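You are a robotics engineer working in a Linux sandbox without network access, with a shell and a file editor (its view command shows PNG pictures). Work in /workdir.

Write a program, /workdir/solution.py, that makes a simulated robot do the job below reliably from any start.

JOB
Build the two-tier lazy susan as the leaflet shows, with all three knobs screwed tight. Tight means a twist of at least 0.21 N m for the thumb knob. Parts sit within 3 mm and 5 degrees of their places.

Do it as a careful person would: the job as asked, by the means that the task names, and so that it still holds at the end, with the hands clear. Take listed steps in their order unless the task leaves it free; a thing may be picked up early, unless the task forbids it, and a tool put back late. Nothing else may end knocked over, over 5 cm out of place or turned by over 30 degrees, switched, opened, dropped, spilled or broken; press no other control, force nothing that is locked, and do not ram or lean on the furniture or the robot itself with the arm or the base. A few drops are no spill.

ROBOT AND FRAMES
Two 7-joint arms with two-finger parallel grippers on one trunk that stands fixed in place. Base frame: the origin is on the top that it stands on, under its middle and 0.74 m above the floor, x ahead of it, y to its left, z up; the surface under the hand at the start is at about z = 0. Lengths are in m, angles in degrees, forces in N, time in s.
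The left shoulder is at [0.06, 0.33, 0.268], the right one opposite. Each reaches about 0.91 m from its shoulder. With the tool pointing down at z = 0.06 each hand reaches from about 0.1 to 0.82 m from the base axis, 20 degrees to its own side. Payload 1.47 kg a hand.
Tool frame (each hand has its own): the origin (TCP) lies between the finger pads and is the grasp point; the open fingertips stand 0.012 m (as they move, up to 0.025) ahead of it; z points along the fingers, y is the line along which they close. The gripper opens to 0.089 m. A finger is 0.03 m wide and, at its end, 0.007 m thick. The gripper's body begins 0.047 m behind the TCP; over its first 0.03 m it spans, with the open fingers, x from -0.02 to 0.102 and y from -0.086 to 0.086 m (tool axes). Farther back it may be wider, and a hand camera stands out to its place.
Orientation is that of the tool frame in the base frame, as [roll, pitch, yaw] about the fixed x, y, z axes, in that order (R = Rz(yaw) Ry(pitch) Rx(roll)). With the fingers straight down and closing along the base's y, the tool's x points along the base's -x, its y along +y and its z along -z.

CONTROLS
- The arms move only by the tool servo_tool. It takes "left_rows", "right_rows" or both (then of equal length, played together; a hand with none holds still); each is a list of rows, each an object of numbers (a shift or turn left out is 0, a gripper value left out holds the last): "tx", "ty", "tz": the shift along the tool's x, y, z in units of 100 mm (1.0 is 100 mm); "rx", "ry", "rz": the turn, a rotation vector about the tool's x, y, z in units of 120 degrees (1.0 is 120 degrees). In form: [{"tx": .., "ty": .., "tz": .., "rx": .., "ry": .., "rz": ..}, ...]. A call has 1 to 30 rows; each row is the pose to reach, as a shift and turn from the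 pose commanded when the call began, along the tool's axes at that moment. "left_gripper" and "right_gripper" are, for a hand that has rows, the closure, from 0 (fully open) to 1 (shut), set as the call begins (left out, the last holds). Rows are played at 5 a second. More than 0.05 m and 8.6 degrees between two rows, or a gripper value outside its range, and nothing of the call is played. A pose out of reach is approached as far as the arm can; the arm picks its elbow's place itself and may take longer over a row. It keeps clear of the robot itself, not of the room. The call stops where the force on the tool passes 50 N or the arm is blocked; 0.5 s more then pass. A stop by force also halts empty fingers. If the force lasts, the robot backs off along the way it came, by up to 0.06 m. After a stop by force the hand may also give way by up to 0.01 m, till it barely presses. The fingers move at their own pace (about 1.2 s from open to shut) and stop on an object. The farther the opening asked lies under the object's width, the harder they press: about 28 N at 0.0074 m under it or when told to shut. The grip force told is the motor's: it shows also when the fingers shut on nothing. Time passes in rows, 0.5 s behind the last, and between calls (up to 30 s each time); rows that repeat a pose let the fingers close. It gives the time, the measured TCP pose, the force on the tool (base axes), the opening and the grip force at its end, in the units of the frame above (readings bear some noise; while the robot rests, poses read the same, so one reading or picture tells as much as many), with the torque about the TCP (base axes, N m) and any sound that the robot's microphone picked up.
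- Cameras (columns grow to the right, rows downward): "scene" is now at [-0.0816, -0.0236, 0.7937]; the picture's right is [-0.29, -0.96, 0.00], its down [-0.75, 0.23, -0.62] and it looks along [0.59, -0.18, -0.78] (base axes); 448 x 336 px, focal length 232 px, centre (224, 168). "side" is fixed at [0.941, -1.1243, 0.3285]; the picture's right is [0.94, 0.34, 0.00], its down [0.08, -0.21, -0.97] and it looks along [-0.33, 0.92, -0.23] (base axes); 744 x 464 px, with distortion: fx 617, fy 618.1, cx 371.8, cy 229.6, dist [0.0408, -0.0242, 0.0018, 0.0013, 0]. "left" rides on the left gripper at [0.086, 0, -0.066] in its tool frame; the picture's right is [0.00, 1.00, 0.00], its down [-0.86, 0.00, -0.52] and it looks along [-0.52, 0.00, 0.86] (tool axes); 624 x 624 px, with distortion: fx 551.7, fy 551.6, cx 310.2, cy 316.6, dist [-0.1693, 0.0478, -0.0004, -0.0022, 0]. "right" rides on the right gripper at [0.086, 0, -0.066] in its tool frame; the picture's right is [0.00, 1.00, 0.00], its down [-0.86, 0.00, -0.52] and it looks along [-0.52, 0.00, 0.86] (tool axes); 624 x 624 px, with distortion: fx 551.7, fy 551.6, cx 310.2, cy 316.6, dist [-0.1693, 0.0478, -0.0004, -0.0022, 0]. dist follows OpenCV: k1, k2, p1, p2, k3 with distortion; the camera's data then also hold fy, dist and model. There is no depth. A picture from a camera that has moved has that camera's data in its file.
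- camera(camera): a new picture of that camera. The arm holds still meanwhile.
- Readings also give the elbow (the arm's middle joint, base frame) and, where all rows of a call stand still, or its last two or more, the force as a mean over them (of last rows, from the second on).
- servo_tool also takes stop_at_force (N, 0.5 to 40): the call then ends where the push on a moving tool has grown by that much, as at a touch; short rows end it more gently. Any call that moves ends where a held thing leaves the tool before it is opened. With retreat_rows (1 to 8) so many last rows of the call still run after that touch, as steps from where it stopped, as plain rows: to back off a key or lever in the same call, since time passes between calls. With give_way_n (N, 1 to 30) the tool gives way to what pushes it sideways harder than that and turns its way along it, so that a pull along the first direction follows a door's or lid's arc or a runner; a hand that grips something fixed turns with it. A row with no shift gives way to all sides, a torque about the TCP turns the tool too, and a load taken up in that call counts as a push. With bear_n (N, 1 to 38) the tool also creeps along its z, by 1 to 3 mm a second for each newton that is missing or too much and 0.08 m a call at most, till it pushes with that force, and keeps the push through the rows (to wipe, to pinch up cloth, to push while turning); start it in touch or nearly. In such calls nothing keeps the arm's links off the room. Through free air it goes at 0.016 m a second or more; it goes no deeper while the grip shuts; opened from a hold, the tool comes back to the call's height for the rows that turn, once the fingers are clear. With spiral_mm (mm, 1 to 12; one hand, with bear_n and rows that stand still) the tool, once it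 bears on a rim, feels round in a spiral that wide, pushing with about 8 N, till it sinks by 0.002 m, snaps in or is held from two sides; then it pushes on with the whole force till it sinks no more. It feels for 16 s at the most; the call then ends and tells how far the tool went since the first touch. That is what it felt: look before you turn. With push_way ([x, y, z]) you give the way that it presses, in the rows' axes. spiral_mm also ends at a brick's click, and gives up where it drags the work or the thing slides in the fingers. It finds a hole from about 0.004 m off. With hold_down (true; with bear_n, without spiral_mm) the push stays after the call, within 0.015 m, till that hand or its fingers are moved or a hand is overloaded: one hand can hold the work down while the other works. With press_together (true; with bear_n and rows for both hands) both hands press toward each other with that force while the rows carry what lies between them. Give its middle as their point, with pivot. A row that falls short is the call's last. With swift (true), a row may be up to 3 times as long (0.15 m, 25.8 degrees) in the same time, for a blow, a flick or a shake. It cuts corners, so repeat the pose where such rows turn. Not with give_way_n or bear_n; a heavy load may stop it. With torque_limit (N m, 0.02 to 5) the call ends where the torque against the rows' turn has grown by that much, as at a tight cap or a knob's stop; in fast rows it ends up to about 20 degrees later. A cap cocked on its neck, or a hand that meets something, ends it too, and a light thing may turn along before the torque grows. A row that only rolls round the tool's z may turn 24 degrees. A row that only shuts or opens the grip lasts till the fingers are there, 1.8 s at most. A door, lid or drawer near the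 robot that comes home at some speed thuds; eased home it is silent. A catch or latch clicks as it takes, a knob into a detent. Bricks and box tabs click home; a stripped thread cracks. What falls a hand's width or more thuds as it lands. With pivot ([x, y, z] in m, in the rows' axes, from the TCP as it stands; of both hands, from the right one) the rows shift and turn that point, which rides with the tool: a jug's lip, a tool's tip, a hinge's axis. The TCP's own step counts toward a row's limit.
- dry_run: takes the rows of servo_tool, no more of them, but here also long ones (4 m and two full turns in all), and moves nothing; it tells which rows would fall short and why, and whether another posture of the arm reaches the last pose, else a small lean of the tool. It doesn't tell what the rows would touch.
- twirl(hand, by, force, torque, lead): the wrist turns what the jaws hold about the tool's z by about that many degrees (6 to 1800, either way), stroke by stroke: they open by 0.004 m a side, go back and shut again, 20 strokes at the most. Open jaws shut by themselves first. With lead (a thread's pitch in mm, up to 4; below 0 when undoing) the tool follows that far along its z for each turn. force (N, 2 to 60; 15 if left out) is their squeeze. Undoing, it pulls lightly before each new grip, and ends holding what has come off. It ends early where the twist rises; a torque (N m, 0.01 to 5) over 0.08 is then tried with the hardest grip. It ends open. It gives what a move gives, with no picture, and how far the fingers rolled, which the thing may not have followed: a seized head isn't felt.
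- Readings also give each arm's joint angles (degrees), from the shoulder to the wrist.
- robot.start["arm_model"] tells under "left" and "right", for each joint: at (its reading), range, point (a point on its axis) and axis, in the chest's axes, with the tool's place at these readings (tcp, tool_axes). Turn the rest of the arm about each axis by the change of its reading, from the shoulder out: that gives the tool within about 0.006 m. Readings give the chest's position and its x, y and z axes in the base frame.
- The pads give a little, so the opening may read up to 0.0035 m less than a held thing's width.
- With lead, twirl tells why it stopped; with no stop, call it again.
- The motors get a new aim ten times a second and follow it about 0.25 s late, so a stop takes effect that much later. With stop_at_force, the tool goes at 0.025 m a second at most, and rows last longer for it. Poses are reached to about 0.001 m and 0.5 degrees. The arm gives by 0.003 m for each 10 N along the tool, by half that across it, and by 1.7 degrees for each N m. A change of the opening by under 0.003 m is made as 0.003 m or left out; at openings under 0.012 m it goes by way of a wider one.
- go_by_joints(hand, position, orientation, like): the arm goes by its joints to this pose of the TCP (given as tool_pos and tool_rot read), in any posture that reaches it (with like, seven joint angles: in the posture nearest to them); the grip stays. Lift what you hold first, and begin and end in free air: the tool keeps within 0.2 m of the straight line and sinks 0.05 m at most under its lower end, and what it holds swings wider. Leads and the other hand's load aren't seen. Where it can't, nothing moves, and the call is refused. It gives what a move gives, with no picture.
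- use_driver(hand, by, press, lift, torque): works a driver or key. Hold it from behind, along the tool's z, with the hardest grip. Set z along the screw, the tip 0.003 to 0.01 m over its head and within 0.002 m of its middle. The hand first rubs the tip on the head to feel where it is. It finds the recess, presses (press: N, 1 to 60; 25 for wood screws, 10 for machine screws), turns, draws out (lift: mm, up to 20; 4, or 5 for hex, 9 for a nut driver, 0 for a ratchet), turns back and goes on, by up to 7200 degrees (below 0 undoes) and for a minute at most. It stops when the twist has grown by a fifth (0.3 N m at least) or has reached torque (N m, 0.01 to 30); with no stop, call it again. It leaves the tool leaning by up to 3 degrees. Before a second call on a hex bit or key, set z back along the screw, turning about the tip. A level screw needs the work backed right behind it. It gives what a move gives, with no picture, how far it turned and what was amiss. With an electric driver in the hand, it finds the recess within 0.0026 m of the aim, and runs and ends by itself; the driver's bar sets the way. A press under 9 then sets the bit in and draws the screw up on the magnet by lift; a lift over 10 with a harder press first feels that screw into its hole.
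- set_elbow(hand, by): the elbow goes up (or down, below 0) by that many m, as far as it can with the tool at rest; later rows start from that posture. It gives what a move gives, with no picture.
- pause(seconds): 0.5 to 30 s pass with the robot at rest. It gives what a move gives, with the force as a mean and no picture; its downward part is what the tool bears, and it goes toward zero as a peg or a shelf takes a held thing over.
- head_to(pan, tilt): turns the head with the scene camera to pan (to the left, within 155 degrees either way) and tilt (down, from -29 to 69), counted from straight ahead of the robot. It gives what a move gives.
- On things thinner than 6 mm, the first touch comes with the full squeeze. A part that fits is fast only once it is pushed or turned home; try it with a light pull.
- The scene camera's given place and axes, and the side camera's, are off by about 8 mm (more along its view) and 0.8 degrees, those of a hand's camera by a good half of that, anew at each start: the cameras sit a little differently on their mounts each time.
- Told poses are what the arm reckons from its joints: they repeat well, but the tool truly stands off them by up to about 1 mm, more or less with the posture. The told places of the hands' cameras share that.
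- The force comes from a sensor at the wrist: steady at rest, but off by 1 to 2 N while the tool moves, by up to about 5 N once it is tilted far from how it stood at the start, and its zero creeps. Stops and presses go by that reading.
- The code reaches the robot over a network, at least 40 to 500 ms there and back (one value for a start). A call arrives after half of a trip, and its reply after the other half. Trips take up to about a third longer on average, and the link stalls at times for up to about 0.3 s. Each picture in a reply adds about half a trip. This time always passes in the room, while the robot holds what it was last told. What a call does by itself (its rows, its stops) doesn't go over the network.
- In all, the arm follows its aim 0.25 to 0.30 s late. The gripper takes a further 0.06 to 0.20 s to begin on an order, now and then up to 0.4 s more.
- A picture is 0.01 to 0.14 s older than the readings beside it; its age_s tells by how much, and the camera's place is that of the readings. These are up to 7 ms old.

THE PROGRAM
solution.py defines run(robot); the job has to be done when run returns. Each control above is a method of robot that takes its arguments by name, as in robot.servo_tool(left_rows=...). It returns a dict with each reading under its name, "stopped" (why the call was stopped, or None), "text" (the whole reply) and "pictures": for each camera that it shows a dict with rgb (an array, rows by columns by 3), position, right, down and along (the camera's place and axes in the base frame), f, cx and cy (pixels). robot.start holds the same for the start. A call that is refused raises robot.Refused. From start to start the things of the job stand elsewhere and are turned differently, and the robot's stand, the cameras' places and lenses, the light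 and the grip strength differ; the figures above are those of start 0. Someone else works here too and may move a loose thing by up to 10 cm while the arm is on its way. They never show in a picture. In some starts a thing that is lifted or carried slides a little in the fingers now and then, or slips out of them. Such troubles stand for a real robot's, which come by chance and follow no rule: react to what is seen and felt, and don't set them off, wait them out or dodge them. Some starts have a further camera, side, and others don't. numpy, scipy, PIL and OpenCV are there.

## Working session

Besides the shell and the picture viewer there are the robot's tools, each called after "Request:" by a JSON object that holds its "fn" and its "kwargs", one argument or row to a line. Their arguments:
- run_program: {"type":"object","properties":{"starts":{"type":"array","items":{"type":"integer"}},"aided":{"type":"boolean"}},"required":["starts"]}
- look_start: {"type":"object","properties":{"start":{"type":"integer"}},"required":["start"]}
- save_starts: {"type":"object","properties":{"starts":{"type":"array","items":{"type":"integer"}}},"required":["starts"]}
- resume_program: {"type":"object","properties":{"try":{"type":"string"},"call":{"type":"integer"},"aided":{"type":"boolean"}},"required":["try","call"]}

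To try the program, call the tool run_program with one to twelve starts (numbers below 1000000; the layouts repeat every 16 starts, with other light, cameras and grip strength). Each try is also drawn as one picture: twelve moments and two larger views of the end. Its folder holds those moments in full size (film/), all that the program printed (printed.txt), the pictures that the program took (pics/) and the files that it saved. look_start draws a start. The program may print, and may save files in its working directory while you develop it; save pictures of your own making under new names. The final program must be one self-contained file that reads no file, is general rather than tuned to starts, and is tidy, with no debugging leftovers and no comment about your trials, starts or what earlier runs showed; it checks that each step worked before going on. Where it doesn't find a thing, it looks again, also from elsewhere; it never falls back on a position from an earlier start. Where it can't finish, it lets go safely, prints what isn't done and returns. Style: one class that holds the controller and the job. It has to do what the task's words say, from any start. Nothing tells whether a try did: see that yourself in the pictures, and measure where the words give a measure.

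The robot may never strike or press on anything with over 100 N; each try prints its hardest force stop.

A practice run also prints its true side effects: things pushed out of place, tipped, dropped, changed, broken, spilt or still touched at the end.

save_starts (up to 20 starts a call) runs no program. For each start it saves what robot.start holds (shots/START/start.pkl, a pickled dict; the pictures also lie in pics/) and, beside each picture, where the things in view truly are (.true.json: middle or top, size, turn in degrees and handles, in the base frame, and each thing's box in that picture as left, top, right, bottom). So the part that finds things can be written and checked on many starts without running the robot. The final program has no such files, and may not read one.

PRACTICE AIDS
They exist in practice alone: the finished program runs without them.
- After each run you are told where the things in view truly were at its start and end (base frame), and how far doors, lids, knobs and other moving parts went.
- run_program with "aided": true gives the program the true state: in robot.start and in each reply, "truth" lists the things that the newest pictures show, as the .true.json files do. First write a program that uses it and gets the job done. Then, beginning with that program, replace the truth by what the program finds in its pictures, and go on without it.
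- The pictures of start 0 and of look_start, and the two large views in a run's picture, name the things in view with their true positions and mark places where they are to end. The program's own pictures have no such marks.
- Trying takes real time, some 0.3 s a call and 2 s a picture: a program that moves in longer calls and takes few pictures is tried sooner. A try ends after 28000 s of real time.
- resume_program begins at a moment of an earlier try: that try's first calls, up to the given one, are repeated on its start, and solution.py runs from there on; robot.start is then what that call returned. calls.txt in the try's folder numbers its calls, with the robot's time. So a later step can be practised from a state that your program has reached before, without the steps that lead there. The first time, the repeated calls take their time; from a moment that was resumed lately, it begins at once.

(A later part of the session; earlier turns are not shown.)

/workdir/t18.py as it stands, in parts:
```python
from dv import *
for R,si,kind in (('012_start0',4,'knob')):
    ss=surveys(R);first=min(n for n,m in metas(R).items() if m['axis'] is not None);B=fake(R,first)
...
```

```bash
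cd /workdir && sed -n 1,520p p2.py
```

```text
def leaflet_points(pose):
    return apply(pose @ LEAFLET_LEAN, grid(0, span(0.22, 4 * MM), np.arange(0, 0.315, 4 * MM)))


def find_cloth(views):
    """Points over the ground that the yellow cloth may cover."""
    points = [np.empty((0, 3))]
    for view in views:
        yellow = colour_mask(view, (36, 70), 0.62) & (view.hidden == 0)
        rows, columns = np.nonzero(cv2.morphologyEx(yellow.astype(np.uint8), cv2.MORPH_OPEN, np.ones((15, 15)))[::4, ::4])
        if len(rows):
            points += [on_plane(view, np.c_[columns, rows] * 4, 0.05) + (0, 0, 0.06)]
    return np.vstack(points)


def looks_bare(views, points):
    """Whether the pictures show an even surface without any edge under and round these points."""
    patch = np.vstack(points[::25, None] * (1, 1, 0) + grid(span(0.012, 3 * MM), span(0.012, 3 * MM), 0.005))
    shares = []
    for view in views:
        at = nearest(view, project(view, patch))
        if not view.hidden[at].any():
            shares.append(np.mean(edge_maps(view)[(slice(None), *at)].max(0) > 190))
    return bool(shares) and np.median(shares) < 0.01


# ---------------------------------------------------------------- room to move

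SIDES = {"left": 1, "right": -1}
FULL_GAP = 0.0888
UPPER_ARM, FOREARM, FULL_REACH = 0.298, 0.351, 0.644
CELL = 2 * MM


@lru_cache(maxsize=32)
def hand_points(gap):
    """Points over the fingers, the gripper's body, the camera and the wrist, in the tool frame."""
    body = [((-0.022, -0.086, -0.077), (0.03, 0.086, -0.047)), ((0.03, -0.05, -0.077), (0.102, 0.05, -0.047)),
            ((-0.04, -0.06, -0.115), (0.115, 0.06, -0.085)), ((-0.05, -0.05, -0.19), (0.05, 0.05, -0.115)),
            ((-0.1, -0.1, -0.29), (0.1, 0.1, -0.2))]
    boxes = [(box, 7 * MM) for box in finger_boxes(gap)] + [(box, 0.012 - box[1][2] / 12) for box in body]
    return np.vstack([grid(*(np.linspace(a, b, 2 + int((b - a) / spacing)) for a, b in zip(*box)))
                      for box, spacing in boxes])


def cells(points):
    return (np.clip(points[..., 0] / CELL + 0.5, 0, 499).astype(int),
            np.clip(points[..., 1] / CELL + 500.5, 0, 999).astype(int))


def height_map(points, margin):
    """The height of the highest point within margin of each cell of the table."""
    heights = np.full((500, 1000), -0.01, np.float32)
    np.maximum.at(heights, cells(points), points[:, 2].astype(np.float32))
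    return cv2.dilate(heights, round_kernel(2 * round(margin / CELL) + 1))


def headroom(heights, tools, points, floor=0.0):
    """How far points that ride on the tool stay above a height map and a floor."""
    points = apply(tools, points)
    return (points[..., 2] - np.maximum(heights[cells(points)], floor)).min(-1)


def shoulder(hand):
    return np.array([0.06, 0.33 * SIDES[hand], 0.268])


def bearing(hand, pose):
    x, y, _ = pose[:3, 3] - shoulder(hand)
    return np.degrees(np.arctan2(y, x))


def wrist_offset(hand, tool):
    """Where the wrist stands from the shoulder at this tool pose."""
    x, y, z = (tool[:3, 3] - shoulder(hand)) @ tool[:3, :3]
    share = 1 - 0.076 / np.hypot(x, y)
    return tool[:3, :3] @ (share * x, share * y, z - 0.247)


def spare_reach(hand, tool):
    """How much farther the arm could stretch at this tool pose."""
    return FULL_REACH - norm(wrist_offset(hand, tool))


def arm_shape(hand, tool, swivel):
    """Heading of the shoulder joint and frame of the upper arm, with the elbow swung by swivel to the right."""
    x, y, z = wrist = wrist_offset(hand, tool)
    reach = np.clip(norm(wrist), 0.1, FULL_REACH)
    bend = np.arccos((UPPER_ARM ** 2 + reach ** 2 - FOREARM ** 2) / (2 * UPPER_ARM * reach)) + 10.2 * DEG
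    raised = turn("yxy", (-bend / DEG, swivel, -np.arctan2(z, np.hypot(x, y)) / DEG))
    ahead = np.arctan2(y, x) / DEG
    heading = ahead + np.arctan2(raised[1, 0], max(raised[0, 0], 0.05)) / DEG
    return heading, shift(*shoulder(hand)) @ turn("z", ahead) @ raised


def arm_room(hand, tool, swivel, leaflet):
    """How far the arm stays from the leaflet's top edge. The upper arm's housing bulges to the right."""
    heading, upper = arm_shape(hand, tool, swivel)
    shaft = apply(upper, grid(np.arange(12) * 0.025, 0, 0))
    housing = shaft[:7] - np.outer([0.075] * 5 + [0.06, 0.04], turn("z", heading)[:3, 1])
    forearm = np.linspace(apply(upper, [(0.293, 0, -0.0525)])[0], shoulder(hand) + wrist_offset(hand, tool), 12)
    radii = np.r_[0.05, 0.054, 0.058, [0.062] * 16, [0.08] * 12]
    edge = apply(leaflet @ LEAFLET_LEAN, grid(0, span(0.21, 0.015), 0.303))
    return (norm(edge[:, None] - np.vstack([housing, shaft, forearm]), axis=2) - radii).min()


def reaching(hand, ahead, radius, height):
    """The tool pose that points down at this bearing and distance from the shoulder."""
    return shift(*shoulder(hand)[:2], height) @ turn("z", ahead) @ shift(radius) @ pointing_down(0)


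def best_swivel(hand, leaflet):
    """The least swing of the elbow that keeps the shoulder off the leaflet over the arm's half of the table."""
    tools = [reaching(hand, ahead, 0.53, 0.04) for ahead in range(-30, 40, 15)]
    return max((0, 12, 20), key=lambda swivel: min(0.008, *(arm_room(hand, tool, swivel, leaflet) for tool in tools)))


def drawn_back(hand, tool, distance):
    return shift(*(turn("z", bearing(hand, tool)) @ shift(-distance))[:3, 3]) @ tool


def within_reach(hand, tool, spare=0.0):
    """The tool pose, drawn toward the shoulder as far as the arm needs."""
    for _ in range(3):
        tool = drawn_back(hand, tool, 1.1 * max(spare - spare_reach(hand, tool), 0))
    return tool


def pointing_down(heading, pitch=0):
    return turn("xz", (180, heading)) @ turn("y", pitch)


def coordinates(hand, tool):
    """Position, lean and heading of the tool; the heading is unwrapped to suit the wrist's range."""
    axis = np.cross((0, 0, -1), tool[:3, 2])
    lean = axis * np.arctan2(norm(axis), -tool[2, 2]) / (norm(axis) + 1e-12)
    ahead = bearing(hand, tool)
    heading = ahead + wrap(yaw_of(twist([0, 0, 0, *-lean]) @ tool) - ahead)
    return np.r_[tool[:3, 3], lean[:2], heading * DEG]


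def tool_at(place):
    return twist([*place[:5], 0]) @ pointing_down(place[5] / DEG)


def eased(way, stride):
    """Tool poses along a way of coordinates that start and end gently."""
    steps = np.diff(way, axis=0)
    lengths = np.maximum(norm(steps[:, :3], axis=1) / stride, norm(steps[:, 3:], axis=1) / (6 * DEG))
    marks = np.r_[0, np.cumsum(lengths + 1e-9)]
    count = int(marks[-1]) + 3
    progress = np.cumsum(np.minimum(np.minimum(np.arange(count) + 1, count - np.arange(count)), 3))
    places = [np.interp(progress / progress[-1] * marks[-1], marks, column) for column in np.transpose(way)]
    return [tool_at(place) for place in np.transpose(places)]


def row(step):
    values = np.r_[step[:3, 3] * 10, Rotation.from_matrix(step[:3, :3]).as_rotvec() / (120 * DEG)]
    return dict(zip(("tx", "ty", "tz", "rx", "ry", "rz"), map(float, values)))


Grasp = namedtuple("Grasp", "tool width cost seats")
Plan = namedtuple("Plan", "cost hand kind pose grasp width target")


def grasp(tip, width, pitch=0, roll=0, spin=0, cost=0, seats=True):
    """A grip with the fingertips at tip (mm, in the part's frame); seats if it will do for fitting the part."""
    fingers = turn("z", spin) @ shift(*np.multiply(tip, MM)) @ pointing_down(0, pitch) @ turn("z", roll)
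    return Grasp(fingers @ shift(z=-fingertip(width * MM)), width * MM, cost, seats)


GRASPS = {
    "ring": [grasp((0, 46 * side, 4.5), 18, pitch) for side in (1, -1) for pitch in (0, -10)],
    "lower tier": [grasp((0, 0, 5.5), 24)] + [grasp((0, 93.5 * side, 7), 3, cost=8) for side in (1, -1)],
    "post": [grasp((0, 0, 71), 12, pitch) for pitch in (0, -10, 10, 20)]
            + [grasp((6.8, 0, z), 12, -38, seats=False) for z in (62, 78)]
            + [grasp((-3, 0, z), 12, -90, seats=False) for z in (50, 25, 75)],
    "upper tier": [grasp((0, 93.5 * side, 5.5), 3, spin=spin) for side in (1, -1) for spin in range(0, 120, 15)],
    "knob": [grasp((0, 0, 9), 28), grasp((0, 0, 13), 28, 15), grasp((0, 0, 13), 28, -15)]
            + [grasp((0, 0, 17), 28, cost=1, seats=False), grasp((3, 0, 13.5), 28, -38, seats=False)]
            + [grasp((-7, 0, 22), 28, -85, seats=False)]
            + [grasp((-4, 0, 15), 30, -90, roll, cost=2, seats=False) for roll in (90, -90)]
            + [grasp((0, 0, 7.5), 16, 142, seats=False), grasp((0, 0, 13), 16, 180, seats=False)],
}
DISCS = ("base", "ring", "lower tier", "upper tier")
SYMMETRY = {"ring": 15, "lower tier": 15, "post": 90, "upper tier": 120, "knob": 15}
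SUPPORT = {"ring": "base", "lower tier": "base", "post": "lower tier", "upper tier": "lower tier", "knob": "upper tier"}
ENTRY = {"ring": 0.006, "lower tier": 0.019, "post": 0.018, "upper tier": 0.014, "knob": 0.004}
BOARD_HEIGHT = 0.009
RIM_SAG = 1.8
THREAD_TRAVEL = 0.006
TIGHT, TIGHT_AIM = 0.21, 0.28
WORK_AREA = (0.56, 0.0, 0.28, 0.8)


def resting(kind, pose):
    """The pose, raised or lowered till the part would rest on one of the boards."""
    return shift(z=BOARD_HEIGHT - apply(pose, CLOUDS[kind])[:, 2].min()) @ pose


def refit(views, kind, pose, play=0.006, extras=(), guests=()):
    """Pose of a part that is expected within play of pose, or None if it isn't there."""
    model = [*MODELS[kind], *extras]
    if kind in DISCS:
        found, quality, _ = fit_disc(views, model, pose, play, guests)
        return found if quality > 0.42 else None
    near = span(min(play, 0.006), MM)
    found = search(views, model, pose, (near, near, span(play, 1.5 * MM), 0, 0, 0))
    lean = 0.2 if abs(pose[2, 2]) > 0.999 else 4
    found, _ = fit(views, model, found, (3, 3, 3, lean, lean, 8 * (kind == "post")), found @ middle_of(kind), reach=6)
    shapes, least = (POST_END, 0.48) if kind == "post" else (model, 0.38)
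    return found if edge_score(views, shapes, found) > least else None


def post_slide(view, pose):
    """How far a held post has slid from pose: its top face mirrors the black gripper, its sides don't."""
    heights = np.arange(0.07, 0.104, MM / 4)
    face = apply(pose, grid(0, 0, heights)) + grid(0.006, span(2 * MM, MM), 0)[:, None]
    at = nearest(view, project(view, face))
    light = view.rgb[at].mean((0, 2))
    steps = np.flatnonzero((light[5:] < 0.65 * light[:-5]) & (view.hidden[at][2, 5:] == 0))
    return 0.0995 - heights[steps[0]] if len(steps) else 0.0


def held_pose(views, kind, hold):
    """Where the carried part sits in the tool frame, given where it sat when it was gripped."""
    views = [SimpleNamespace(**{**vars(view), "pose": inv(view.tool) @ view.pose}) for view in views]
    model, pads = MODELS[kind], shift(z=fingertip(views[0].gap) - 0.005)
    if kind == "post":
        slide = post_slide(views[-1], hold)
        if slide < 0.004:
            return hold
        views = [view for view in views if abs(post_slide(view, hold) - slide) < 0.002]
        leans = (0, 0, 0, span(1.5 * DEG, DEG / 4), span(6 * DEG, DEG / 4), 0)
        return search(views, model, hold @ shift(z=-slide), leans, pads)
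    views = views[-1:]
    if kind == "knob":
        slid = search(views, model, hold, (0, 0, np.arange(32) * MM / 2, 0, 0, 0), pads)
        moved = slid[2, 3] > hold[2, 3] + 0.002 and edge_score(views, model, slid) > edge_score(views, model, hold) + 0.15
        return slid if moved else hold
    slides = (span(3 * MM, 1.5 * MM), span(MM, MM), np.arange(8) * MM, span(8 * DEG, DEG), span(8 * DEG, 2 * DEG), 0)
    kept, slid = (fit(views, model, start, (0.5, 0.7, 0.7, 2, 1, 1), pads, reach=6)
                  for start in (hold, search(views, model, hold, slides, pads)))
    return slid[0] if slid[1] > kept[1] + 0.15 else kept[0]


# ---------------------------------------------------------------- the robot and its job

class LazySusanBuilder:
    """Works with one arm at a time. A step that fails raises RuntimeError and is tried again."""

    def __init__(self, robot):
        self.robot = robot
        self.reading, self.tools = {}, {}
        self.note(robot.start)
        self.hand = "left"
        self.corrections = {hand: np.eye(4) for hand in SIDES}
        self.load = None
        self.axis = None
        self.inspector = None
        self.built = {kind: [] for kind in SEATS}
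        self.loose = {kind: [] for kind in GRASPS}
        self.leaflet = None
        self.swivels = {"left": 12, "right": 0}
        self.clutter = np.empty((0, 3))
        self.table = None
        self.surveys = 0
        self.overview = []

    # ------------------------------------------------------------ moving

    def note(self, reply):
        self.reading = reply
        for hand in SIDES:
            rotation = Rotation.from_euler("xyz", reply[hand + "_tool_rot"], degrees=True)
            self.tools[hand] = frame(reply[hand + "_tool_pos"], rotation)

    @property
    def tool(self):
        return self.tools[self.hand]

    @property
    def gap(self):
        return self.reading[self.hand + "_finger_gap"]

    def follow(self, poses, **options):
        """Plays the tool poses as rows; returns whether they all were played."""
        start = self.tool
        for first in range(0, len(poses), 30):
            some = poses[first:first + 30]
            rows = {self.hand + "_rows": [row(inv(start) @ pose) for pose in some]}
            self.note(self.robot.servo_tool(**rows, **options))
            if self.reading["stopped"]:
                return False
            start = some[-1]
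        return True

    def glide(self, way, stride, **options):
        poses = [within_reach(self.hand, pose) for pose in eased(way, stride)]
        if not self.follow(poses + poses[-1:], **options):
            raise RuntimeError(f"a move was cut short: {self.reading['stopped']}")
        if norm((self.tool - poses[-1])[:3, 3]) > 0.005 or angle_between(self.tool, poses[-1]) > 3:
            raise RuntimeError("the arm fell short of its aim")

    def move(self, goal):
        """A short straight move close to things, which ends if the tool meets one."""
        self.glide([coordinates(self.hand, pose) for pose in (self.tool, goal)], 0.005, stop_at_force=12)

    def obstacles(self, but=None):
        things = [(kind, pose) for kind, poses in self.loose.items() for pose in poses if pose is not but]
        things += [(kind, self.axis @ seat) for kind, seats in self.built.items() for seat in seats]
        return np.vstack([self.clutter] + [apply(pose, CLOUDS[kind]) for kind, pose in things])

    def clearance(self, tools):
        """How far the hand and its load stay above everything known, at these tool poses."""
        points = hand_points(round(self.gap, 3))
        if self.load:
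            slid = shift(z=0.016 * (self.load.kind == "post")) @ self.load.hold
            points = np.vstack([points, apply(slid, CLOUDS[self.load.kind])])
        return headroom(height_map(self.obstacles(), 0.014), np.array(tools), points, 0.03)

    def travel(self, goal):
        """Goes to goal on an arc over whatever is in the way; a load is kept back from the table's far edge."""
        start, end = (coordinates(self.hand, pose) for pose in (self.tool, goal))
        length = norm(end[:2] - start[:2]) + 0.1 * norm(end[3:] - start[3:])
        marks = np.linspace(0, length, 2 + int(length / 0.006))
        way = np.linspace(start, end, len(marks))
        if self.load:
            ramps = np.maximum(start[0] - 2.5 * marks, end[0] - (length - marks))
            way[:, 0] = np.minimum(way[:, 0], np.maximum(ramps, self.table.max_bound[0] - 0.11))
        needed = way[:, 2] + 0.014 - self.clearance([tool_at(place) for place in way])
        way[:, 2] = np.maximum(way[:, 2], (needed - np.abs(marks[:, None] - marks)).max(1))
        self.glide([start, *way, end], 0.022 if self.load else 0.04)

    def descend(self, depth, stride=MM, force=3.5):
        """Lowers the tool by depth or till it touches something; returns whether it touched."""
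        drops = np.linspace(0, depth, 2 + int(depth / stride))[1:]
        return not self.follow([shift(z=-drop) @ self.tool for drop in drops], stop_at_force=force)

    def grip(self, gap):
        self.follow([self.tool], **{self.hand + "_gripper": float(np.clip(1 - gap / FULL_GAP, 0, 1))})

    def room(self, hand, tool):
        return np.inf if self.leaflet is None else arm_room(hand, tool, self.swivels[hand], self.leaflet)

    def shoulder_angle(self, tool):
        return -SIDES[self.hand] * arm_shape(self.hand, tool, self.swivels[self.hand])[0]

    def set_posture(self, ahead, height):
        """Takes the arm by its joints to the working posture: elbow up, camera on the far side."""
        tool = reaching(self.hand, ahead, 0.51, height)
        first = self.shoulder_angle(tool)
        like = np.array([first, 8, -SIDES[self.hand] * ahead - first, 95, 0, 79, 0])
        self.note(self.robot.go_by_joints(hand=self.hand, position=tool[:3, 3].tolist(),
                                          orientation=[180, 0, float(ahead)], like=like.tolist()))

    def raise_elbow(self):
        """Brings the arm from its first posture to the working one."""
        x, y, z = self.tool[:3, 3]
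        way = np.vstack([np.linspace((0, 0, 0), (0, 0, 0.38 - z), 6)[1:],
                         np.linspace((0, 0, 0.38 - z), (0.5 - x, 0.33 * SIDES[self.hand] - y, 0.38 - z), 16)[1:]])
        self.follow([shift(*step) @ self.tool for step in way])
        self.set_posture(0, 0.36)

    def face(self, spot):
        """Swings the raised hand round toward spot and restores the working posture."""
        ahead = bearing(self.hand, spot)
        self.travel(reaching(self.hand, ahead, 0.51, 0.32))
        with suppress(self.robot.Refused):
            self.set_posture(ahead, 0.32)

    def park(self):
        self.face(shift(0.54, 0.5 * SIDES[self.hand]))

    def use(self, hand):
        """Makes this the working hand, with the other one parked."""
        if hand != self.hand:
            self.park()
        self.hand = hand
        if abs(self.reading[hand + "_joint angles"][0] - self.shoulder_angle(self.tool)) > 25:
            self.face(self.tool)

    # ------------------------------------------------------------ looking

    def look(self):
        picture = self.robot.camera(camera=self.hand)["pictures"][self.hand]
        view = make_view(picture, self.gap, self.corrections[self.hand])
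        self.tools[self.hand] = view.tool
        return view

    def look_from(self, tool):
        """A view from this tool pose, or from as near to it as reach and obstacles allow."""
        for _ in range(2):
            tool = within_reach(self.hand, tool, 0.012)
            tool = max((drawn_back(self.hand, tool, distance) for distance in np.arange(9) * 0.008),
                       key=lambda option: min(self.room(self.hand, option), 0.01))
            tool = shift(z=max(0.022 - self.clearance(tool), 0)) @ tool
        self.travel(tool)
        return self.look()

    def look_at(self, spot, distance, heading, pitch=12):
        attitude = pointing_down(bearing(self.hand, spot) + heading, pitch)
        return self.look_from(shift(*(spot - attitude @ CAMERA_MOUNT @ shift(z=distance))[:3, 3]) @ attitude)

    def scan(self):
        """Views from high up along this arm's half of the table, from other places at each survey."""
        x, pitch, offset = [(0.54, 24, 0), (0.6, 12, 0.05), (0.5, 26, 0.025)][self.surveys % 3]
        self.grip(FULL_GAP)
        return [self.look_from(shift(x, y * SIDES[self.hand], 0.34) @ pointing_down(0, pitch))
                for y in np.linspace(0.06, 0.6, 5) + offset]

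    def calibrate(self, kind, pose):
        """Finds how the camera sits on this hand from views of a part from several sides."""
        sights = []
        for heading, pitch, distance in ((-85, 8, 0.3), (0, 22, 0.33), (85, 8, 0.3), (0, -5, 0.33)):
            view = self.look_at(pose, distance, heading, pitch)
            own = refit([view], kind, pose, play=0.02)
            if own is None:
                raise RuntimeError(f"the {kind} isn't where it was")
            points, uv, normals = model_edges(view, MODELS[kind], inv(view.pose) @ own)
            shown = view.hidden[nearest(view, uv)] == 0
            sights.append((view, points[shown], uv[shown], normals[shown]))

        def misfit(x):
            errors = [((pixels(view, apply(inv(view.told @ twist(x[:6])) @ pose @ twist(x[6:]), points)) - uv)
                       * normals).sum(1) for view, points, uv, normals in sights]
            return np.concatenate([*errors, x * np.repeat((200, 150, 10, 10), 3)])

        best = least_squares(misfit, np.zeros(12), x_scale=MM)
        if np.std(best.fun) > 0.8:
            raise RuntimeError(f"the views of the {kind} disagree")
        self.corrections[self.hand] = twist(best.x[:6])

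    def find_surroundings(self):
        views = []
        for hand, side in SIDES.items():
            self.use(hand)
            for y in (0.06, 0.4):
                spot = shift(0.5, (y + 0.05 * (self.surveys % 3)) * side, 0.36)
                views.append(self.look_from(spot @ pointing_down(0, -3)))
        self.leaflet = find_leaflet(views)
        if self.leaflet is None:
            raise RuntimeError("the leaflet wasn't seen")
        self.clutter = np.vstack([leaflet_points(self.leaflet), find_cloth(views)])
        self.swivels = {hand: best_swivel(hand, self.leaflet) for hand in SIDES}

    def get_ready(self):
        """Finds the obstacles, calibrates both cameras and takes stock of the parts."""
        if self.leaflet is None:
            self.find_surroundings()
        overview = []
        for hand in sorted(SIDES, key=lambda hand: hand != self.hand):
            self.use(hand)
            views = self.scan()
            self.mask_leaflet(views)
            half = (0.56, 0.3 * SIDES[hand], 0.28, 0.45)
            discs = self.find_discs(views, ("lower tier", "upper tier", "base"), half)
            if not discs:
                raise RuntimeError(f"the {hand} camera saw no part")
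            self.calibrate(*min(discs.items(), key=lambda disc: apart(disc[1], shift(0.5, half[1])) + (disc[0] == "base")))
            for view in views:
                correct_view(view, self.corrections[hand])
            overview += views
        self.take_stock(overview)
        self.table = Delaunay([pose[:2, 3] for poses in [[self.axis], *self.loose.values()] for pose in poses])
        holders = [apply(pose, cloud([solid(12, 0, 12, sides=4)], 4 * MM)) for pose in self.loose["post"]]
        self.clutter = np.vstack([self.clutter, *holders])

    def mask_leaflet(self, views):
        for view in views:
            points = leaflet_points(self.leaflet)[::7]
            ahead = apply(inv(view.pose), points)
            points = points[norm(ahead[:, :2], axis=1) < 1.1 * ahead[:, 2]]
            if len(points):
                paint(view.hidden, view, points)

    @staticmethod
    def find_discs(views, kinds, region):
        found = {}
        for kind in kinds:
            pose = find_disc([without(view, found.items()) for view in views], MODELS[kind], region)
            if pose is not None:
                found[kind] = pose
        return found

    def lacking(self, kind):
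        return len(SEATS[kind]) - len(self.built[kind])

    def take_stock(self, views):
        """Finds what is built so far and all the parts that are still loose."""
        self.mask_leaflet(views)
        self.overview = views
        for view in views:
            edge_maps(view)
        kinds = [kind for kind in ("lower tier", "upper tier", "ring") if self.lacking(kind)]
        discs = self.find_discs(views, kinds + ["base"] * self.lacking("lower tier"), WORK_AREA)
        if "base" in discs:
            self.axis, self.built["base"] = levelled(discs["base"]), SEATS["base"]
        elif self.axis is None:
            raise RuntimeError("the base wasn't seen")
        elif self.built["lower tier"]:
            self.find_carousel(views)
        for kind in DISCS[1:]:
            self.loose[kind] = [discs[kind]] if kind in discs else []
        self.loose["knob"] = self.off_seats("knob", find_knobs(views, WORK_AREA))
        posts = []
        for candidates, least in ((standing_posts, 0.43), (fallen_posts, 0.53)):
            if len(posts) < self.lacking("post"):
                posts += self.off_seats("post", find_posts(views, candidates(views, WORK_AREA), least))
        self.loose["post"] = posts

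    def find_carousel(self, views):
        deck = self.top_deck()
        region = (*self.axis[:2, 3], 0.1, 0.1)
        pose = find_disc(views, round_solids(MODELS[deck]), region, SEATS[deck][0][2, 3])
        if pose is not None:
            self.axis = shift(*(pose - self.axis)[:2, 3]) @ self.axis
```

```bash
cd /workdir && sed -n 520,1000p p2.py
```

```text
    def top_deck(self):
        return "upper tier" if self.built["upper tier"] else "lower tier"

    def survey(self):
        views = []
        for hand in sorted(SIDES, key=lambda hand: hand != self.hand):
            self.use(hand)
            views += self.scan()
        self.take_stock(views)

    def rise(self, kind, pose):
        """How far a part stands above the height of its seat."""
        return (pose - self.axis @ SEATS[kind][0])[2, 3]

    def off_seats(self, kind, poses):
        """Those of the poses that are nowhere near a seat, however the carousel is turned."""
        return [pose for pose in poses if abs(apart(pose, self.axis) - SEATS[kind][0][0, 3]) > 0.01
                or abs(self.rise(kind, pose)) > 0.025 or tilt_of(pose) > 20]

    def is_seated(self, kind, pose):
        return tilt_of(pose) < 3 and self.rise(kind, pose) < 0.0035 + THREAD_TRAVEL * (kind == "knob")

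    def inspect(self, kind):
        """Measures the assembly from close by and notes which parts of this kind are in place."""
        support = SUPPORT[kind]
        self.grip(FULL_GAP)
        spot = self.axis @ shift(z=SEATS[support][0][2, 3] + 0.04 * (support == "lower tier"))
        swing = 45 + 10 * (self.surveys % 3)
        views = [self.look_at(spot, 0.25, heading, 15) for heading in (swing, -swing)]
        self.loose[kind] = self.off_seats(kind, self.loose[kind])
        if kind.endswith("tier"):
            self.inspect_tier(views, kind)
        else:
            self.inspect_seats(views, kind)
        self.inspector = self.hand

    def inspect_tier(self, views, kind):
        pose = refit(views, kind, self.axis @ SEATS[kind][0], 0.009, self.standing_on(kind))
        self.built[kind] = []
        if pose is None:
            self.measure_deck(views, SUPPORT[kind])
        elif self.is_seated(kind, pose):
            self.built[kind] = SEATS[kind]
            self.follow_deck(pose)
        else:
            self.loose[kind] = [pose]

    def inspect_seats(self, views, kind):
        deck = SUPPORT[kind]
        vacant = [inv(self.axis @ SEATS[deck][0]) @ seat for seat in self.free_seats(kind)]
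        self.measure_deck(views, deck, placed(MODELS[kind], vacant))
        self.built[kind] = []
        for seat in SEATS[kind]:
            pose = refit(views, kind, self.axis @ seat, 0.009)
            if pose is not None and self.is_seated(kind, pose):
                self.built[kind].append(seat @ shift(z=self.rise(kind, pose) * (kind == "knob")))
            elif pose is not None:
                self.loose[kind].insert(0, pose)
        self.measure_deck(views, deck)

    def measure_deck(self, views, deck, guests=()):
        seat = self.axis @ SEATS[deck][0]
        pose = refit(views, deck, seat, 0.009, self.standing_on(deck), guests)
        if pose is None:
            raise RuntimeError(f"the {deck} isn't where it was")
        self.follow_deck(pose)
        self.axis[2, 3] = np.clip(self.axis[2, 3] + pose[2, 3] - seat[2, 3], -0.002, 0.002)

    def follow_deck(self, pose):
        self.axis = shift(*pose[:2, 3], self.axis[2, 3]) @ turn("z", yaw_of(pose))

    def standing_on(self, deck):
        """The solids of fitted posts and knobs that show above a part, in that part's frame."""
        shapes = [shape for kind in ("post", "knob")
                  for shape in placed(MODELS[kind], [inv(SEATS[deck][0]) @ seat for seat in self.built[kind]])]
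        return [shape for shape in shapes if shape.z1 > 0.008]

    # ------------------------------------------------------------ planning

    def free_seats(self, kind, turned=0):
        return [self.axis @ turn("z", turned) @ seat @ shift(z=THREAD_TRAVEL * (kind == "knob"))
                for seat in SEATS[kind] if all(apart(seat, taken) > 0.02 for taken in self.built[kind])]

    def maps(self, but=None):
        return [height_map(self.obstacles(but), margin) for margin in (0.004, 0.014)]

    def strain(self, hand, tool, gap, maps, floor=0.0):
        """How awkward a tool pose is; infinite where the hand can't get there."""
        if -tool[2, 2] < np.cos(58 * DEG) or abs(tool[2, 1]) > 0.45:
            return np.inf
        lean = np.arccos(min(-tool[2, 2], 1))
        spare = min(spare_reach(hand, shift(z=z) @ tool) for z in (0, 0.05)) - 0.03 * lean ** 2
        if spare < 0.001:
            return np.inf
        ahead = bearing(hand, tool) * DEG
        roll = abs(coordinates(hand, tool)[5] - ahead)
        tight, roomy = (headroom(heights, tool, hand_points(gap), floor) for heights in maps)
        room = self.room(hand, tool) - 0.02 * lean ** 2
        if tight < -0.001 or room < 0 or roll + lean / 2 > 150 * DEG:
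            return np.inf
        outward = max(tool[:2, 2] @ (np.cos(ahead), np.sin(ahead)) - 0.2, 0)
        posture = 0.3 * roll ** 2 + 4 * lean + 4 * outward + 8 * abs(tool[2, 1])
        return posture + 60 * max(0.02 - spare, 0) + (120 * max(0.025 - room, 0)) ** 2 + 2 * (roomy < -0.001)

    def plan(self, kind, pose, targets, maps, seating=True):
        """The easiest way for one hand to bring a part to one of the targets, or None."""
        spins = [turn("z", angle) for angle in range(0, 360, SYMMETRY[kind])]

        def easiest(hand, way, poses):
            floors = [apply(place, CLOUDS[kind])[:, 2].min() for place in poses]
            options = [(self.strain(hand, place @ spin @ way.tool, way.width + 0.016, maps, floor), place @ spin)
                       for place, floor in zip(poses, floors) for spin in spins]
            return min(options, key=lambda option: option[0])

        plans = []
        for hand, way in product(SIDES, GRASPS[kind] if targets else []):
            cost, source = easiest(hand, way, [pose])
            if cost < np.inf and (way.seats or not seating):
                more, target = easiest(hand, way, targets)
                cost += more + way.cost + 0.5 * (hand != self.hand)
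                spin = inv(pose) @ source
                plans.append(Plan(cost, hand, kind, pose, spin @ way.tool, way.width, target @ inv(spin)))
        return min((plan for plan in plans if plan.cost < np.inf), key=lambda plan: plan.cost, default=None)

    def bare_places(self, kind, attitudes, toward, but=None):
        """Yields, spot by spot and nearest first, the poses in which a part could be put down there."""
        heights = height_map(self.obstacles(but), 0.03)
        spots = [shift(x, y) for x, y in grid(np.arange(0.36, 0.72, 0.03), span(0.66, 0.03))
                 if (self.table.find_simplex(grid((x - 0.01, x + 0.04), y)) >= 0).all()]
        for spot in sorted(spots, key=lambda spot: apart(spot, toward)):
            poses = [resting(kind, spot @ attitude @ inv(middle_of(kind))) for attitude in attitudes]
            poses = [pose for pose in poses if apart(spot, self.axis) > 0.17 and headroom(heights, pose, CLOUDS[kind]) > 0
                     and looks_bare(self.overview, apply(pose, CLOUDS[kind]))]
            if poses:
                yield poses

    def plan_aside(self, kind, pose, toward):
        """A plan to stand a part on a bare spot, or else to lay it down, at best so that it can be stood up next."""
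        maps = self.maps(but=pose)
        on_side = [turn("yz", (90, angle)) for angle in range(0, 360, 30) if kind not in DISCS]
        stands = sum(islice(self.bare_places(kind, [np.eye(4)], toward, pose), 0, 45, 3), [])
        lies = sum(islice(self.bare_places(kind, on_side, toward, pose), 0, 45, 4), [])
        rated = []
        for plan in filter(None, (self.plan(kind, pose, [place], maps, seating=False) for place in stands + lies)):
            cost = plan.cost + 25 * apart(plan.target, toward)
            if tilt_of(plan.target) > 20:
                sequel = self.plan(kind, plan.target, stands[:4], [maps[1]] * 2, seating=False)
                cost += 5 + sequel.cost if sequel else 22
            rated.append((cost, plan))
        if not rated:
            raise RuntimeError(f"no hand can take hold of the {kind}")
        return min(rated, key=lambda pair: pair[0])[1]

    # ------------------------------------------------------------ handling parts

    def pick(self, plan):
        """Looks at the part from two sides, grips it and lifts it clear."""
        kind, pose, opening = plan.kind, plan.pose, plan.width + 0.016
        self.use(plan.hand)
        if self.room(self.hand, pose @ plan.grasp) < 0.05:
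            self.face(pose)
        self.grip(0.06)
        top = apply(pose, CLOUDS[kind])[:, 2].max()
        lift = shift(z=top + 0.015 - apply(pose @ plan.grasp, hand_points(opening))[:, 2].min())
        heading = coordinates(self.hand, pose @ plan.grasp)[5] / DEG - bearing(self.hand, pose)
        distance = 0.26 if kind.endswith("tier") else 0.2
        views = [self.look_at(pose @ middle_of(kind), distance, heading - np.copysign(60, heading), 5)]
        for _ in range(4):
            pose = refit(views, kind, pose)
            if pose is None or refit(views[-1:], kind, pose, play=MM) is None:
                raise RuntimeError(f"the {kind} isn't where it was")
            if len(views) > 1 and apart(pose @ plan.grasp, self.tool) < 0.003:
                break
            self.travel(lift @ pose @ plan.grasp)
            views.append(self.look())
        self.move(lift @ pose @ plan.grasp)
        if apart(pose @ plan.grasp, self.tool) > 0.004:
            raise RuntimeError(f"the {kind} is out of reach")
        self.grip(opening)
        if self.descend(lift[2, 3], 3 * MM, 5) and self.tool[2, 3] > (pose @ plan.grasp)[2, 3] + 0.0035:
            raise RuntimeError(f"the fingers met something above the {kind}")
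        self.grip(0)
        if abs(self.gap - plan.width) > min(0.004, plan.width / 2):
            raise RuntimeError(f"the fingers didn't close on the {kind}")
        hold = inv(self.look().tool) @ pose
        hold = shift(y=-(hold @ plan.grasp)[1, 3]) @ hold
        if plan.width < 0.005:
            hold = shift(z=0.02) @ turn("x", np.copysign(RIM_SAG, hold[1, 3])) @ shift(z=-0.02) @ hold
        self.load = SimpleNamespace(kind=kind, gripped=hold, hold=hold, width=self.gap, origin=pose, views=[])
        self.loose[kind] = [other for other in self.loose[kind] if other is not plan.pose]
        self.move(shift(z=0.028) @ self.tool)

    def holding(self):
        return self.load is not None and self.gap > self.load.width / 2

    def check_load(self):
        """Makes sure that the part is still held well and sees how it sits in the fingers."""
        load = self.load
        if not self.holding():
            raise RuntimeError(f"the {load.kind} slipped out of the fingers")
        load.views = [*load.views[-1:], self.look()]
        load.hold = held_pose(load.views, load.kind, load.gripped)
        if load.kind != "post" and norm((load.hold - load.gripped)[:3, 3]) > 0.004:
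            raise RuntimeError(f"the {load.kind} slid in the fingers")
        return load.views[-1]

    def lower_load(self, target, height):
        """Lowers the load from height onto target; returns whether it went home without catching."""
        self.move(shift(z=height) @ target @ inv(self.load.hold))
        before = self.torque()
        self.descend(height + 0.004)
        levered = self.load.kind == "upper tier" and norm(self.torque() - before) > 0.22
        return (self.tool @ self.load.hold - target)[2, 3] < 0.001 + 0.4 * ENTRY[self.load.kind] and not levered

    def release(self):
        """Opens the fingers and lifts them off the part."""
        kind, pose = self.load.kind, self.tool @ self.load.hold
        self.loose[kind].insert(0, pose)
        self.grip(self.load.width + 0.011)
        self.load = None
        lowest = apply(self.tool, hand_points(round(self.gap, 3)))[:, 2].min()
        self.move(shift(z=apply(pose, CLOUDS[kind])[:, 2].max() + 0.015 - lowest) @ self.tool)

    def seat_load(self, target):
        """Brings the load over its seat, lines it up by sight and lowers it home."""
        kind = self.load.kind
        self.travel(shift(z=ENTRY[kind] + (0.018 if kind in DISCS else 0.034)) @ target @ inv(self.load.hold))
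        for dx, dy in ((0, 0), (0, 0), (1.2, 0), (-1.2, 0), (0, 1.2), (0, -1.2), (2.7, 0), (-2.7, 0), (4.4, 0), (-4.4, 0)):
            for _ in range(3):
                target = self.sight_seat(self.check_load()) @ target
                goal = shift(z=ENTRY[kind] + 0.006) @ target @ inv(self.load.hold)
                if norm(goal[:3, 3] - self.tool[:3, 3]) < 0.002 and angle_between(goal, self.tool) < 1.5:
                    break
                self.move(goal)
            aside = shift(*self.tool[:2, :2] @ (dx * MM, dy * MM))
            if self.lower_load(aside @ target, ENTRY[kind] + 0.005):
                return self.release()
            self.move(goal)
        raise RuntimeError(f"the {kind} didn't go into its place")

    def sight_seat(self, view):
        """Measures the support past the load; returns how far it stands from where it was taken to be."""
        kind = self.load.kind
        if kind.endswith("tier"):
            return np.eye(4)
        support = SUPPORT[kind]
        before = self.axis @ SEATS[support][0]
        pose, quality = fit([without(view, [(kind, view.tool @ self.load.hold)])], MODELS[support] + self.standing_on(support),
                            before, (1, 1, 0, 0, 0, 2 * (kind != "ring")), reach=6)
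        if quality < 0.3:
            raise RuntimeError(f"the {support} isn't where it was")
        self.axis = pose @ inv(SEATS[support][0])
        return pose @ inv(before)

    def set_aside(self, kind, pose, toward):
        plan = self.plan_aside(kind, pose, toward)
        self.pick(plan)
        self.put_down(plan.target)

    def put_down(self, target):
        self.travel(shift(z=0.028) @ target @ inv(self.load.hold))
        self.descend(0.042, 1.5 * MM)
        self.release()

    def turn_carousel(self, angle):
        """Pinches the top tier's rim and leads it round by angle."""
        rim = SEATS[self.top_deck()][0][2, 3] + MODELS[self.top_deck()][0].z1
        steps = np.linspace(0, angle, 2 + int(abs(angle) / 15))
        maps = [height_map(self.clutter, margin) for margin in (0.004, 0.014)]
        options = []
        for hand, side, spin in product(SIDES, (1, -1), range(0, 360, 15)):
            pinch = grasp((0, 93.5 * side, rim / MM - 8), 3, spin=spin).tool
            if min(apart(pinch, station) for station in STATIONS) > 0.055:
                way = [self.axis @ turn("z", step) @ pinch for step in steps]
                options.append((max(self.strain(hand, tool, 0.02, maps) for tool in way), hand, way))
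        cost, hand, way = min(options, key=lambda option: option[0])
        if cost == np.inf:
            raise RuntimeError("no hand can turn the carousel")
        self.use(hand)
        self.grip(0.018)
        self.travel(shift(z=0.025) @ way[0])
        if self.descend(0.025, 2 * MM):
            raise RuntimeError("the fingers met something above the rim")
        self.grip(0)
        self.glide([coordinates(hand, tool) for tool in way], 0.005)
        self.grip(0.016)
        self.axis, self.inspector = self.axis @ turn("z", angle), None
        self.move(shift(z=0.03) @ self.tool)

    def arrange(self, kind):
        """A plan for the next part of this kind; turns the carousel or regrips the part where needed."""
        for _ in range(6):
            parts = [(pose, self.maps(but=pose)) for pose in self.loose[kind][:self.lacking(kind)]]
            if not parts:
                raise RuntimeError(f"no loose {kind} was seen")
            for angle in sorted(range(-180, 180, 20), key=abs) if self.built["lower tier"] else [0]:
                plans = [self.plan(kind, pose, self.free_seats(kind, angle), maps) for pose, maps in parts]
                if any(plans):
                    break
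            if not any(plans):
                pose, _ = parts[self.surveys % len(parts)]
                self.set_aside(kind, pose, shift(0.5, pose[1, 3]) if tilt_of(pose) > 20 else shift(0.45))
            elif angle:
                self.turn_carousel(np.clip(angle + np.copysign(20, angle), -120, 120))
            else:
                return min(filter(None, plans), key=lambda plan: plan.cost)
        raise RuntimeError(f"the {kind} can't be brought to its place")

    def add(self, kind):
        """Puts all parts of a kind in their places and checks each by sight."""
        if kind in ("ring", "lower tier"):
            self.clear_space()
        if self.inspector is None and (self.built["ring"] or self.surveys):
            self.use("left" if self.axis[1, 3] > -0.1 * SIDES[self.hand] else "right")
            self.inspect(kind)
        for _ in range(12):
            if not self.lacking(kind):
                return
            plan = self.arrange(kind)
            known = len(self.loose[kind] + self.built[kind])
            self.use(plan.hand)
            if self.inspector == plan.hand:
                self.pick(plan)
                self.seat_load(plan.target)
            self.inspect(kind)
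            if len(self.loose[kind] + self.built[kind]) < known:
                raise RuntimeError(f"a {kind} has left its place")
        raise RuntimeError(f"the {kind} doesn't stay in its place")

    def clear_space(self):
        """Moves away what lies on the base, and knobs that the tiers would put out of the hand's reach."""
        for kind, room in (("lower tier", 0.1), ("ring", 0.06), ("knob", 0.135)):
            for pose in self.off_seats(kind, self.loose[kind][:3]):
                if apart(pose, self.axis) < room:
                    self.set_aside(kind, pose, pose)

    # ------------------------------------------------------------ screwing

    def roll(self, angle, sink=0.0, stride=23, **options):
        """Rolls the tool clockwise about its own axis; returns whether it went the whole way."""
        shares = np.linspace(0, 1, 2 + int(abs(angle) / stride))[1:]
        return self.follow([self.tool @ shift(z=sink * s) @ turn("z", angle * s) for s in shares], **options)

    def torque(self):
        return np.array(self.reading[self.hand + "_wrist_torque"])

    def knob_grip(self, knob):
        """The tool pose that takes a knob across the carousel's radius, with the wrist wound back."""
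        x, y, _ = knob[:3, 3] - self.axis[:3, 3]
        wound = bearing(self.hand, knob) + 70
        heading = wound + wrap(np.degrees(np.arctan2(y, x)) - wound, 180)
        return shift(x, y, 0.17) @ shift(*self.axis[:3, 3]) @ pointing_down(heading)

    def reach_knob(self, station):
        """Sets the open fingers of the hand that reaches it best round a knob."""
        def spare(hand, angle):
            return spare_reach(hand, self.axis @ turn("z", angle) @ STATIONS[station] @ shift(z=0.21) @ pointing_down(0))

        hand = max(SIDES, key=lambda hand: min(spare(hand, 0), 0.03) + 0.001 * (hand == self.hand))
        if spare(hand, 0) < 0.005:
            self.turn_carousel(max((-90, -60, 60, 90), key=lambda angle: spare(hand, angle)))
        self.use(hand)
        self.inspect("knob")
        if self.lacking("knob"):
            raise RuntimeError("a knob isn't on its stud")
        self.grip(0.04)
        knob = self.axis @ self.built["knob"][station]
        self.travel(shift(z=0.036) @ self.knob_grip(knob))
        seen, _ = fit([self.look()], MODELS["knob"], knob, (0.3, 0.3, 0, 0, 0, 0), reach=6)
        self.move(shift(z=0.025) @ seen @ inv(knob) @ self.knob_grip(knob))
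        if self.descend(0.025, 2.5 * MM, 5):
            raise RuntimeError("the fingers met something above the knob")

    def wind_back(self, start):
        """Lets go of the knob without any twist left in the frame, and rolls back to start."""
        self.grip(0.037)
        angle = (coordinates(self.hand, self.tool)[5] - coordinates(self.hand, start)[5]) / DEG
        self.roll(angle, self.tool[2, 3] - start[2, 3])

    def ease_off(self, rest):
        for _ in range(8):
            if self.torque()[2] - rest < 0.04:
                break
            self.roll(-np.clip(15 * (self.torque()[2] - rest), 1, 4))

    def screw(self, station):
        """Runs a knob down its stud stroke by stroke, then tightens it in small steps."""
        self.add("knob")
        self.reach_knob(station)
        start, rest = self.tool, self.torque()[2]
        stroke = coordinates(self.hand, start)[5] / DEG - bearing(self.hand, start) + 150
        for _ in range(int(3600 / stroke)):
            self.grip(0)
            if abs(self.gap - 0.028) > 0.004:
                raise RuntimeError("the fingers didn't close on the knob")
            snug = not self.roll(stroke, stroke / 360 * MM, 18, torque_limit=0.08)
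            self.ease_off(rest)
            self.wind_back(start)
            if snug:
                break
        rest = self.torque()[2]
        self.grip(0)
        twists = [0.0]
        while max(twists) < TIGHT_AIM and len(twists) < 25:
            self.roll(5)
            twists.append(self.torque()[2] - rest)
            if len(twists) > 4 and max(twists[:-3]) > max(TIGHT, max(twists) - 0.005):
                break
        self.ease_off(rest)
        self.grip(0.04)
        self.move(shift(z=0.04) @ self.tool)
        if max(twists) < TIGHT:
            raise RuntimeError("the knob didn't come tight")

    def check_knobs(self):
        """Looks whether all knobs have run down onto the tier, and screws any that hasn't."""
        self.inspect("knob")
        self.add("knob")
        for station in range(3):
            if self.rise("knob", self.axis @ self.built["knob"][station]) > THREAD_TRAVEL / 2:
                self.screw(station)

    # ------------------------------------------------------------ the job

    def refuge(self):
        """Where to put the load down when a step has failed."""
        load, maps = self.load, self.maps()
        attitude = shift(*-load.origin[:3, 3]) @ load.origin
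        for pose, in [] if load.kind in DISCS else self.bare_places(load.kind, [attitude], shift(0.5, load.origin[1, 3])):
            if self.strain(self.hand, pose @ inv(load.hold), 0.04, maps) < np.inf:
                return pose
        return load.origin

    def let_go(self):
        """Puts down what is still held, opens the fingers and lifts the hand clear."""
        with suppress(RuntimeError):
            if self.holding():
                self.put_down(self.refuge())
        if self.holding():
            self.descend(0.18, 2 * MM)
        self.load = None
        self.grip(min(self.gap + 0.014, FULL_GAP))
        with suppress(RuntimeError):
            self.move(shift(z=np.clip(0.22 - self.tool[2, 3], 0.01, 0.1)) @ self.tool)

    def attempt(self, step, *arguments):
        """Tries a step several times, looking over the table anew after each failure."""
        for tried in range(8):
            try:
                if tried and self.table is not None:
                    self.survey()
                step(*arguments)
                return True
            except (RuntimeError, self.robot.Refused) as trouble:
                print(f"Setback: {trouble}")
                self.surveys += 1
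                self.inspector = None
                self.let_go()
        return False

    def build(self):
        steps = [("find the parts", self.get_ready), ("clear the space round the base", self.clear_space)]
        steps += [(f"fit each {kind}", self.add, kind) for kind in GRASPS]
        steps += [(f"tighten knob {station + 1}", self.screw, station) for station in range(3)]
        steps += [("check the knobs", self.check_knobs)]
        for self.hand in SIDES:
            self.raise_elbow()
        while steps and self.attempt(*steps[0][1:]):
            steps.pop(0)
        with suppress(RuntimeError):
            self.park()
        print("Not done: " + "; ".join(step[0] for step in steps) if steps else "The lazy susan is built.")


def run(robot):
    LazySusanBuilder(robot).build()
```

```bash
cd /workdir && sed -i "s/(('012_start0',4,'knob')):/(('012_start0',4,'knob'),):/" t18.py && timeout 500 python t18.py 2>&1 | cut -c1-250; cat dbg.py; cat mk.sh
```

```text
012_start0 6s (540.0 -164.7 0.9 y-44.5 t0.0) ['(510.4 -247.2 146.6 y-142.1 t93.5)', '(491.0 -199.3 161.7 y180.0 t180.0)']
  6s right 4.5 (523.7 -237.9 166.3 y124.8 t176.5) -> (517.4 -377.3 22.1 y-103.1 t90.0) (509.9 -390.3 42.8 y-30.0 t180.0)
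  6s right 7.6 (500.8 -405.9 40.4 y60.0 t128.0) -> (510.0 -390.0 9.0 y150.0 t0.0) (525.8 -399.1 42.0 y-30.0 t142.0)
  7s left 8.4 (476.1 -203.3 173.9 y-165.0 t142.0) -> (607.4 12.7 22.1 y150.0 t90.0) (613.4 23.3 37.5 y-120.0 t128.0)
  7s left 2.7 (595.3 -8.2 39.8 y60.0 t175.0) -> (497.3 22.6 22.1 y-60.0 t90.0) (518.2 34.7 39.8 y-150.0 t175.0)
  8s left 7.9 (525.9 39.2 40.4 y-150.0 t128.0) -> (510.0 30.0 9.0 y30.0 t0.0) (527.6 34.7 42.0 y15.0 t142.0)


# ================================================================ development logging
import builtins, pickle, time, traceback, functools
_LOG = SimpleNamespace(calls=0, t=0.0, depth=0, pics=[], truth=[], me=None)
def _w(*a):
    with open('log.txt', 'a') as f: f.write('%4d %6.1f ' % (_LOG.calls, _LOG.t) + ' ' * _LOG.depth + ' '.join(map(str, a)) + '\n')
def print(*a):
    builtins.print(_LOG.calls, *a); _w('PRINT', *a)
def _S(x):
    if isinstance(x, np.ndarray) and x.shape == (4, 4): return '(%.1f %.1f %.1f y%.1f t%.1f)' % (*(x[:3, 3] * 1e3), yaw_of(x), tilt_of(x))
    if isinstance(x, Plan): return 'Plan[%.1f %s %s at %s tool %s -> %s tool %s]' % (x.cost, x.hand, x.kind, _S(x.pose), _S(x.pose @ x.grasp), _S(x.target), _S(x.target @ x.grasp))
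    if isinstance(x, Solid): return ''
    if isinstance(x, SimpleNamespace): return 'v%s' % getattr(x, 'n', '?')
    if isinstance(x, (list, tuple)): return '[' + ' '.join(map(_S, x)) + ']'
    if isinstance(x, dict): return '{' + ' '.join('%s:%s' % (k, _S(v)) for k, v in x.items()) + '}'
    if isinstance(x, (float, np.floating)): return '%.4g' % x
    return str(x)
_NAMES = {'base': 'lazy susan base', 'ring': 'ball ring', 'post': 'square post', 'knob': 'thumb knob'}
def _T(kind, pose=None):
    o = [t for t in _LOG.truth or [] if t['name'] == _NAMES.get(kind, kind)]
    c = lambda t: np.array(t.get('centre', t.get('top')))
    if pose is not None and o: o = [min(o, key=lambda t: norm(c(t) - pose[:3, 3]))]
    return ' '.join('T<%.1f %.1f %.1f y%s t%s>' % (*(c(t)[:2] * 1e3), t['foot_top_z'][0] * 1e3, t.get('yaw'), t.get('tilt')) for t in o)
class _Robot:
    def __init__(s, r): s._r = r; s.start = r.start; s.Refused = r.Refused
    def __getattr__(s, name):
        def call(**kw):
            _LOG.calls += 1
            r = getattr(s._r, name)(**kw)
            _LOG.t = r.get('time', _LOG.t)
            if name == 'camera': _LOG.truth = r.get('truth')
            else:
                h = _LOG.me.hand
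                extra = {k: v for k, v in r.items() if not k.startswith(('left_', 'right_', 'chest', 'head')) and 'allow a turn' not in k and k not in ('stopped', 'text', 'time', 'truth', 'pictures', 'arm_model')}
                with open('moves.txt', 'a') as f:
                    f.write('%4d %6.1f %s %s n%d %s pos %s rot %s F %s M %s gap %s gf %s j %s %s %s\n' % (_LOG.calls, _LOG.t, name[:5], h[0], len(kw.get(h + '_rows', [])), {k[-8:]: round(v, 2) for k, v in kw.items() if isinstance(v, (int, float))} or '', r[h + '_tool_pos'], r[h + '_tool_rot'], r[h + '_wrist_force'], r[h + '_wrist_torque'], r[h + '_finger_gap'], r[h + '_grasp_force'], [round(j) for j in r[h + '_joint angles']], r['stopped'] or '', extra or ''))
                extra = {k: v for k, v in extra.items() if 'mean' not in k and not k.startswith('stopped') and 'so far' not in k}
                if extra: (print if any('leant' in k for k in extra) else _w)('EXTRA', extra)
            return r
        return call
def _trace(f, method=True, after=None):
    @functools.wraps(f)
    def g(*a, **kw):
        args = a[1:] if method else a
        if method and f.__name__ in _OPEN: _w(f.__name__ + ':', *map(_S, args))
        _LOG.depth += 1; t = time.process_time()
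        try: out = f(*a, **kw)
        finally: _LOG.depth -= 1
        t = time.process_time() - t
        if after or f.__name__ not in _OPEN: _w(f.__name__, *(map(_S, args) if f.__name__ not in _OPEN else ''), '=>', _S(out), after(a, out) if after else '', '%.0fs' % t if t > 2 else '')
        return out
    return g
_OPEN = ('pick', 'seat_load', 'set_aside', 'put_down', 'turn_carousel', 'add', 'screw', 'tighten', 'survey', 'let_go', 'inspect', 'release')
_B = LazySusanBuilder
_AFTER = {'inspect': lambda a, o: 'axis ' + _S(a[0].axis) + ' built ' + _S(a[0].built[a[1]]),
          'take_stock': lambda a, o: 'axis ' + _S(a[0].axis) + ' ' + _S(a[0].loose),
          'calibrate': lambda a, o: _S(a[0].corrections[a[0].hand]), 'screw': lambda a, o: '', 'tighten': lambda a, o: '',
          'find_surroundings': lambda a, o: _S(a[0].leaflet) + _S(a[0].swivels)}
for _n in set(_OPEN) | set(_AFTER) | {'lower_load', 'sight_seat'}:
    if hasattr(_B, _n): setattr(_B, _n, _trace(getattr(_B, _n), True, _AFTER.get(_n)))
refit = _trace(refit, False, lambda a, o: _T(a[1], a[2]))
held_pose = _trace(held_pose, False, lambda a, o: 'world ' + _S(a[0][-1].tool @ o) + _T(a[1], a[0][-1].tool))
_look = _B.look
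def _look2(self):
    v = _look(self); v.n = _LOG.calls
    _LOG.pics.append(dict(n=v.n, hand=self.hand, gap=v.gap, corr=self.corrections[self.hand], told=v.told, focal=v.focal, centre=v.centre, dist=v.distortion, truth=_LOG.truth,
                          load=self.load and dict(vars(self.load)), axis=self.axis, built=dict(self.built), loose={k: list(p) for k, p in self.loose.items()}, leaflet=self.leaflet, by=[f.name for f in traceback.extract_stack()[-7:-1] if f.name != 'g']))
    pickle.dump(_LOG.pics, open('pics.pkl', 'wb'))
    return v
_B.look = _look2
def run(robot):
    _LOG.me = _B(_Robot(robot))
    try: _LOG.me.build()
    except Exception: print(traceback.format_exc()[-1500:])
    _w('cpu', time.process_time())
cd /workdir; cat p1.py p2.py dbg.py > solution.py; python3 -c "import solution"
```

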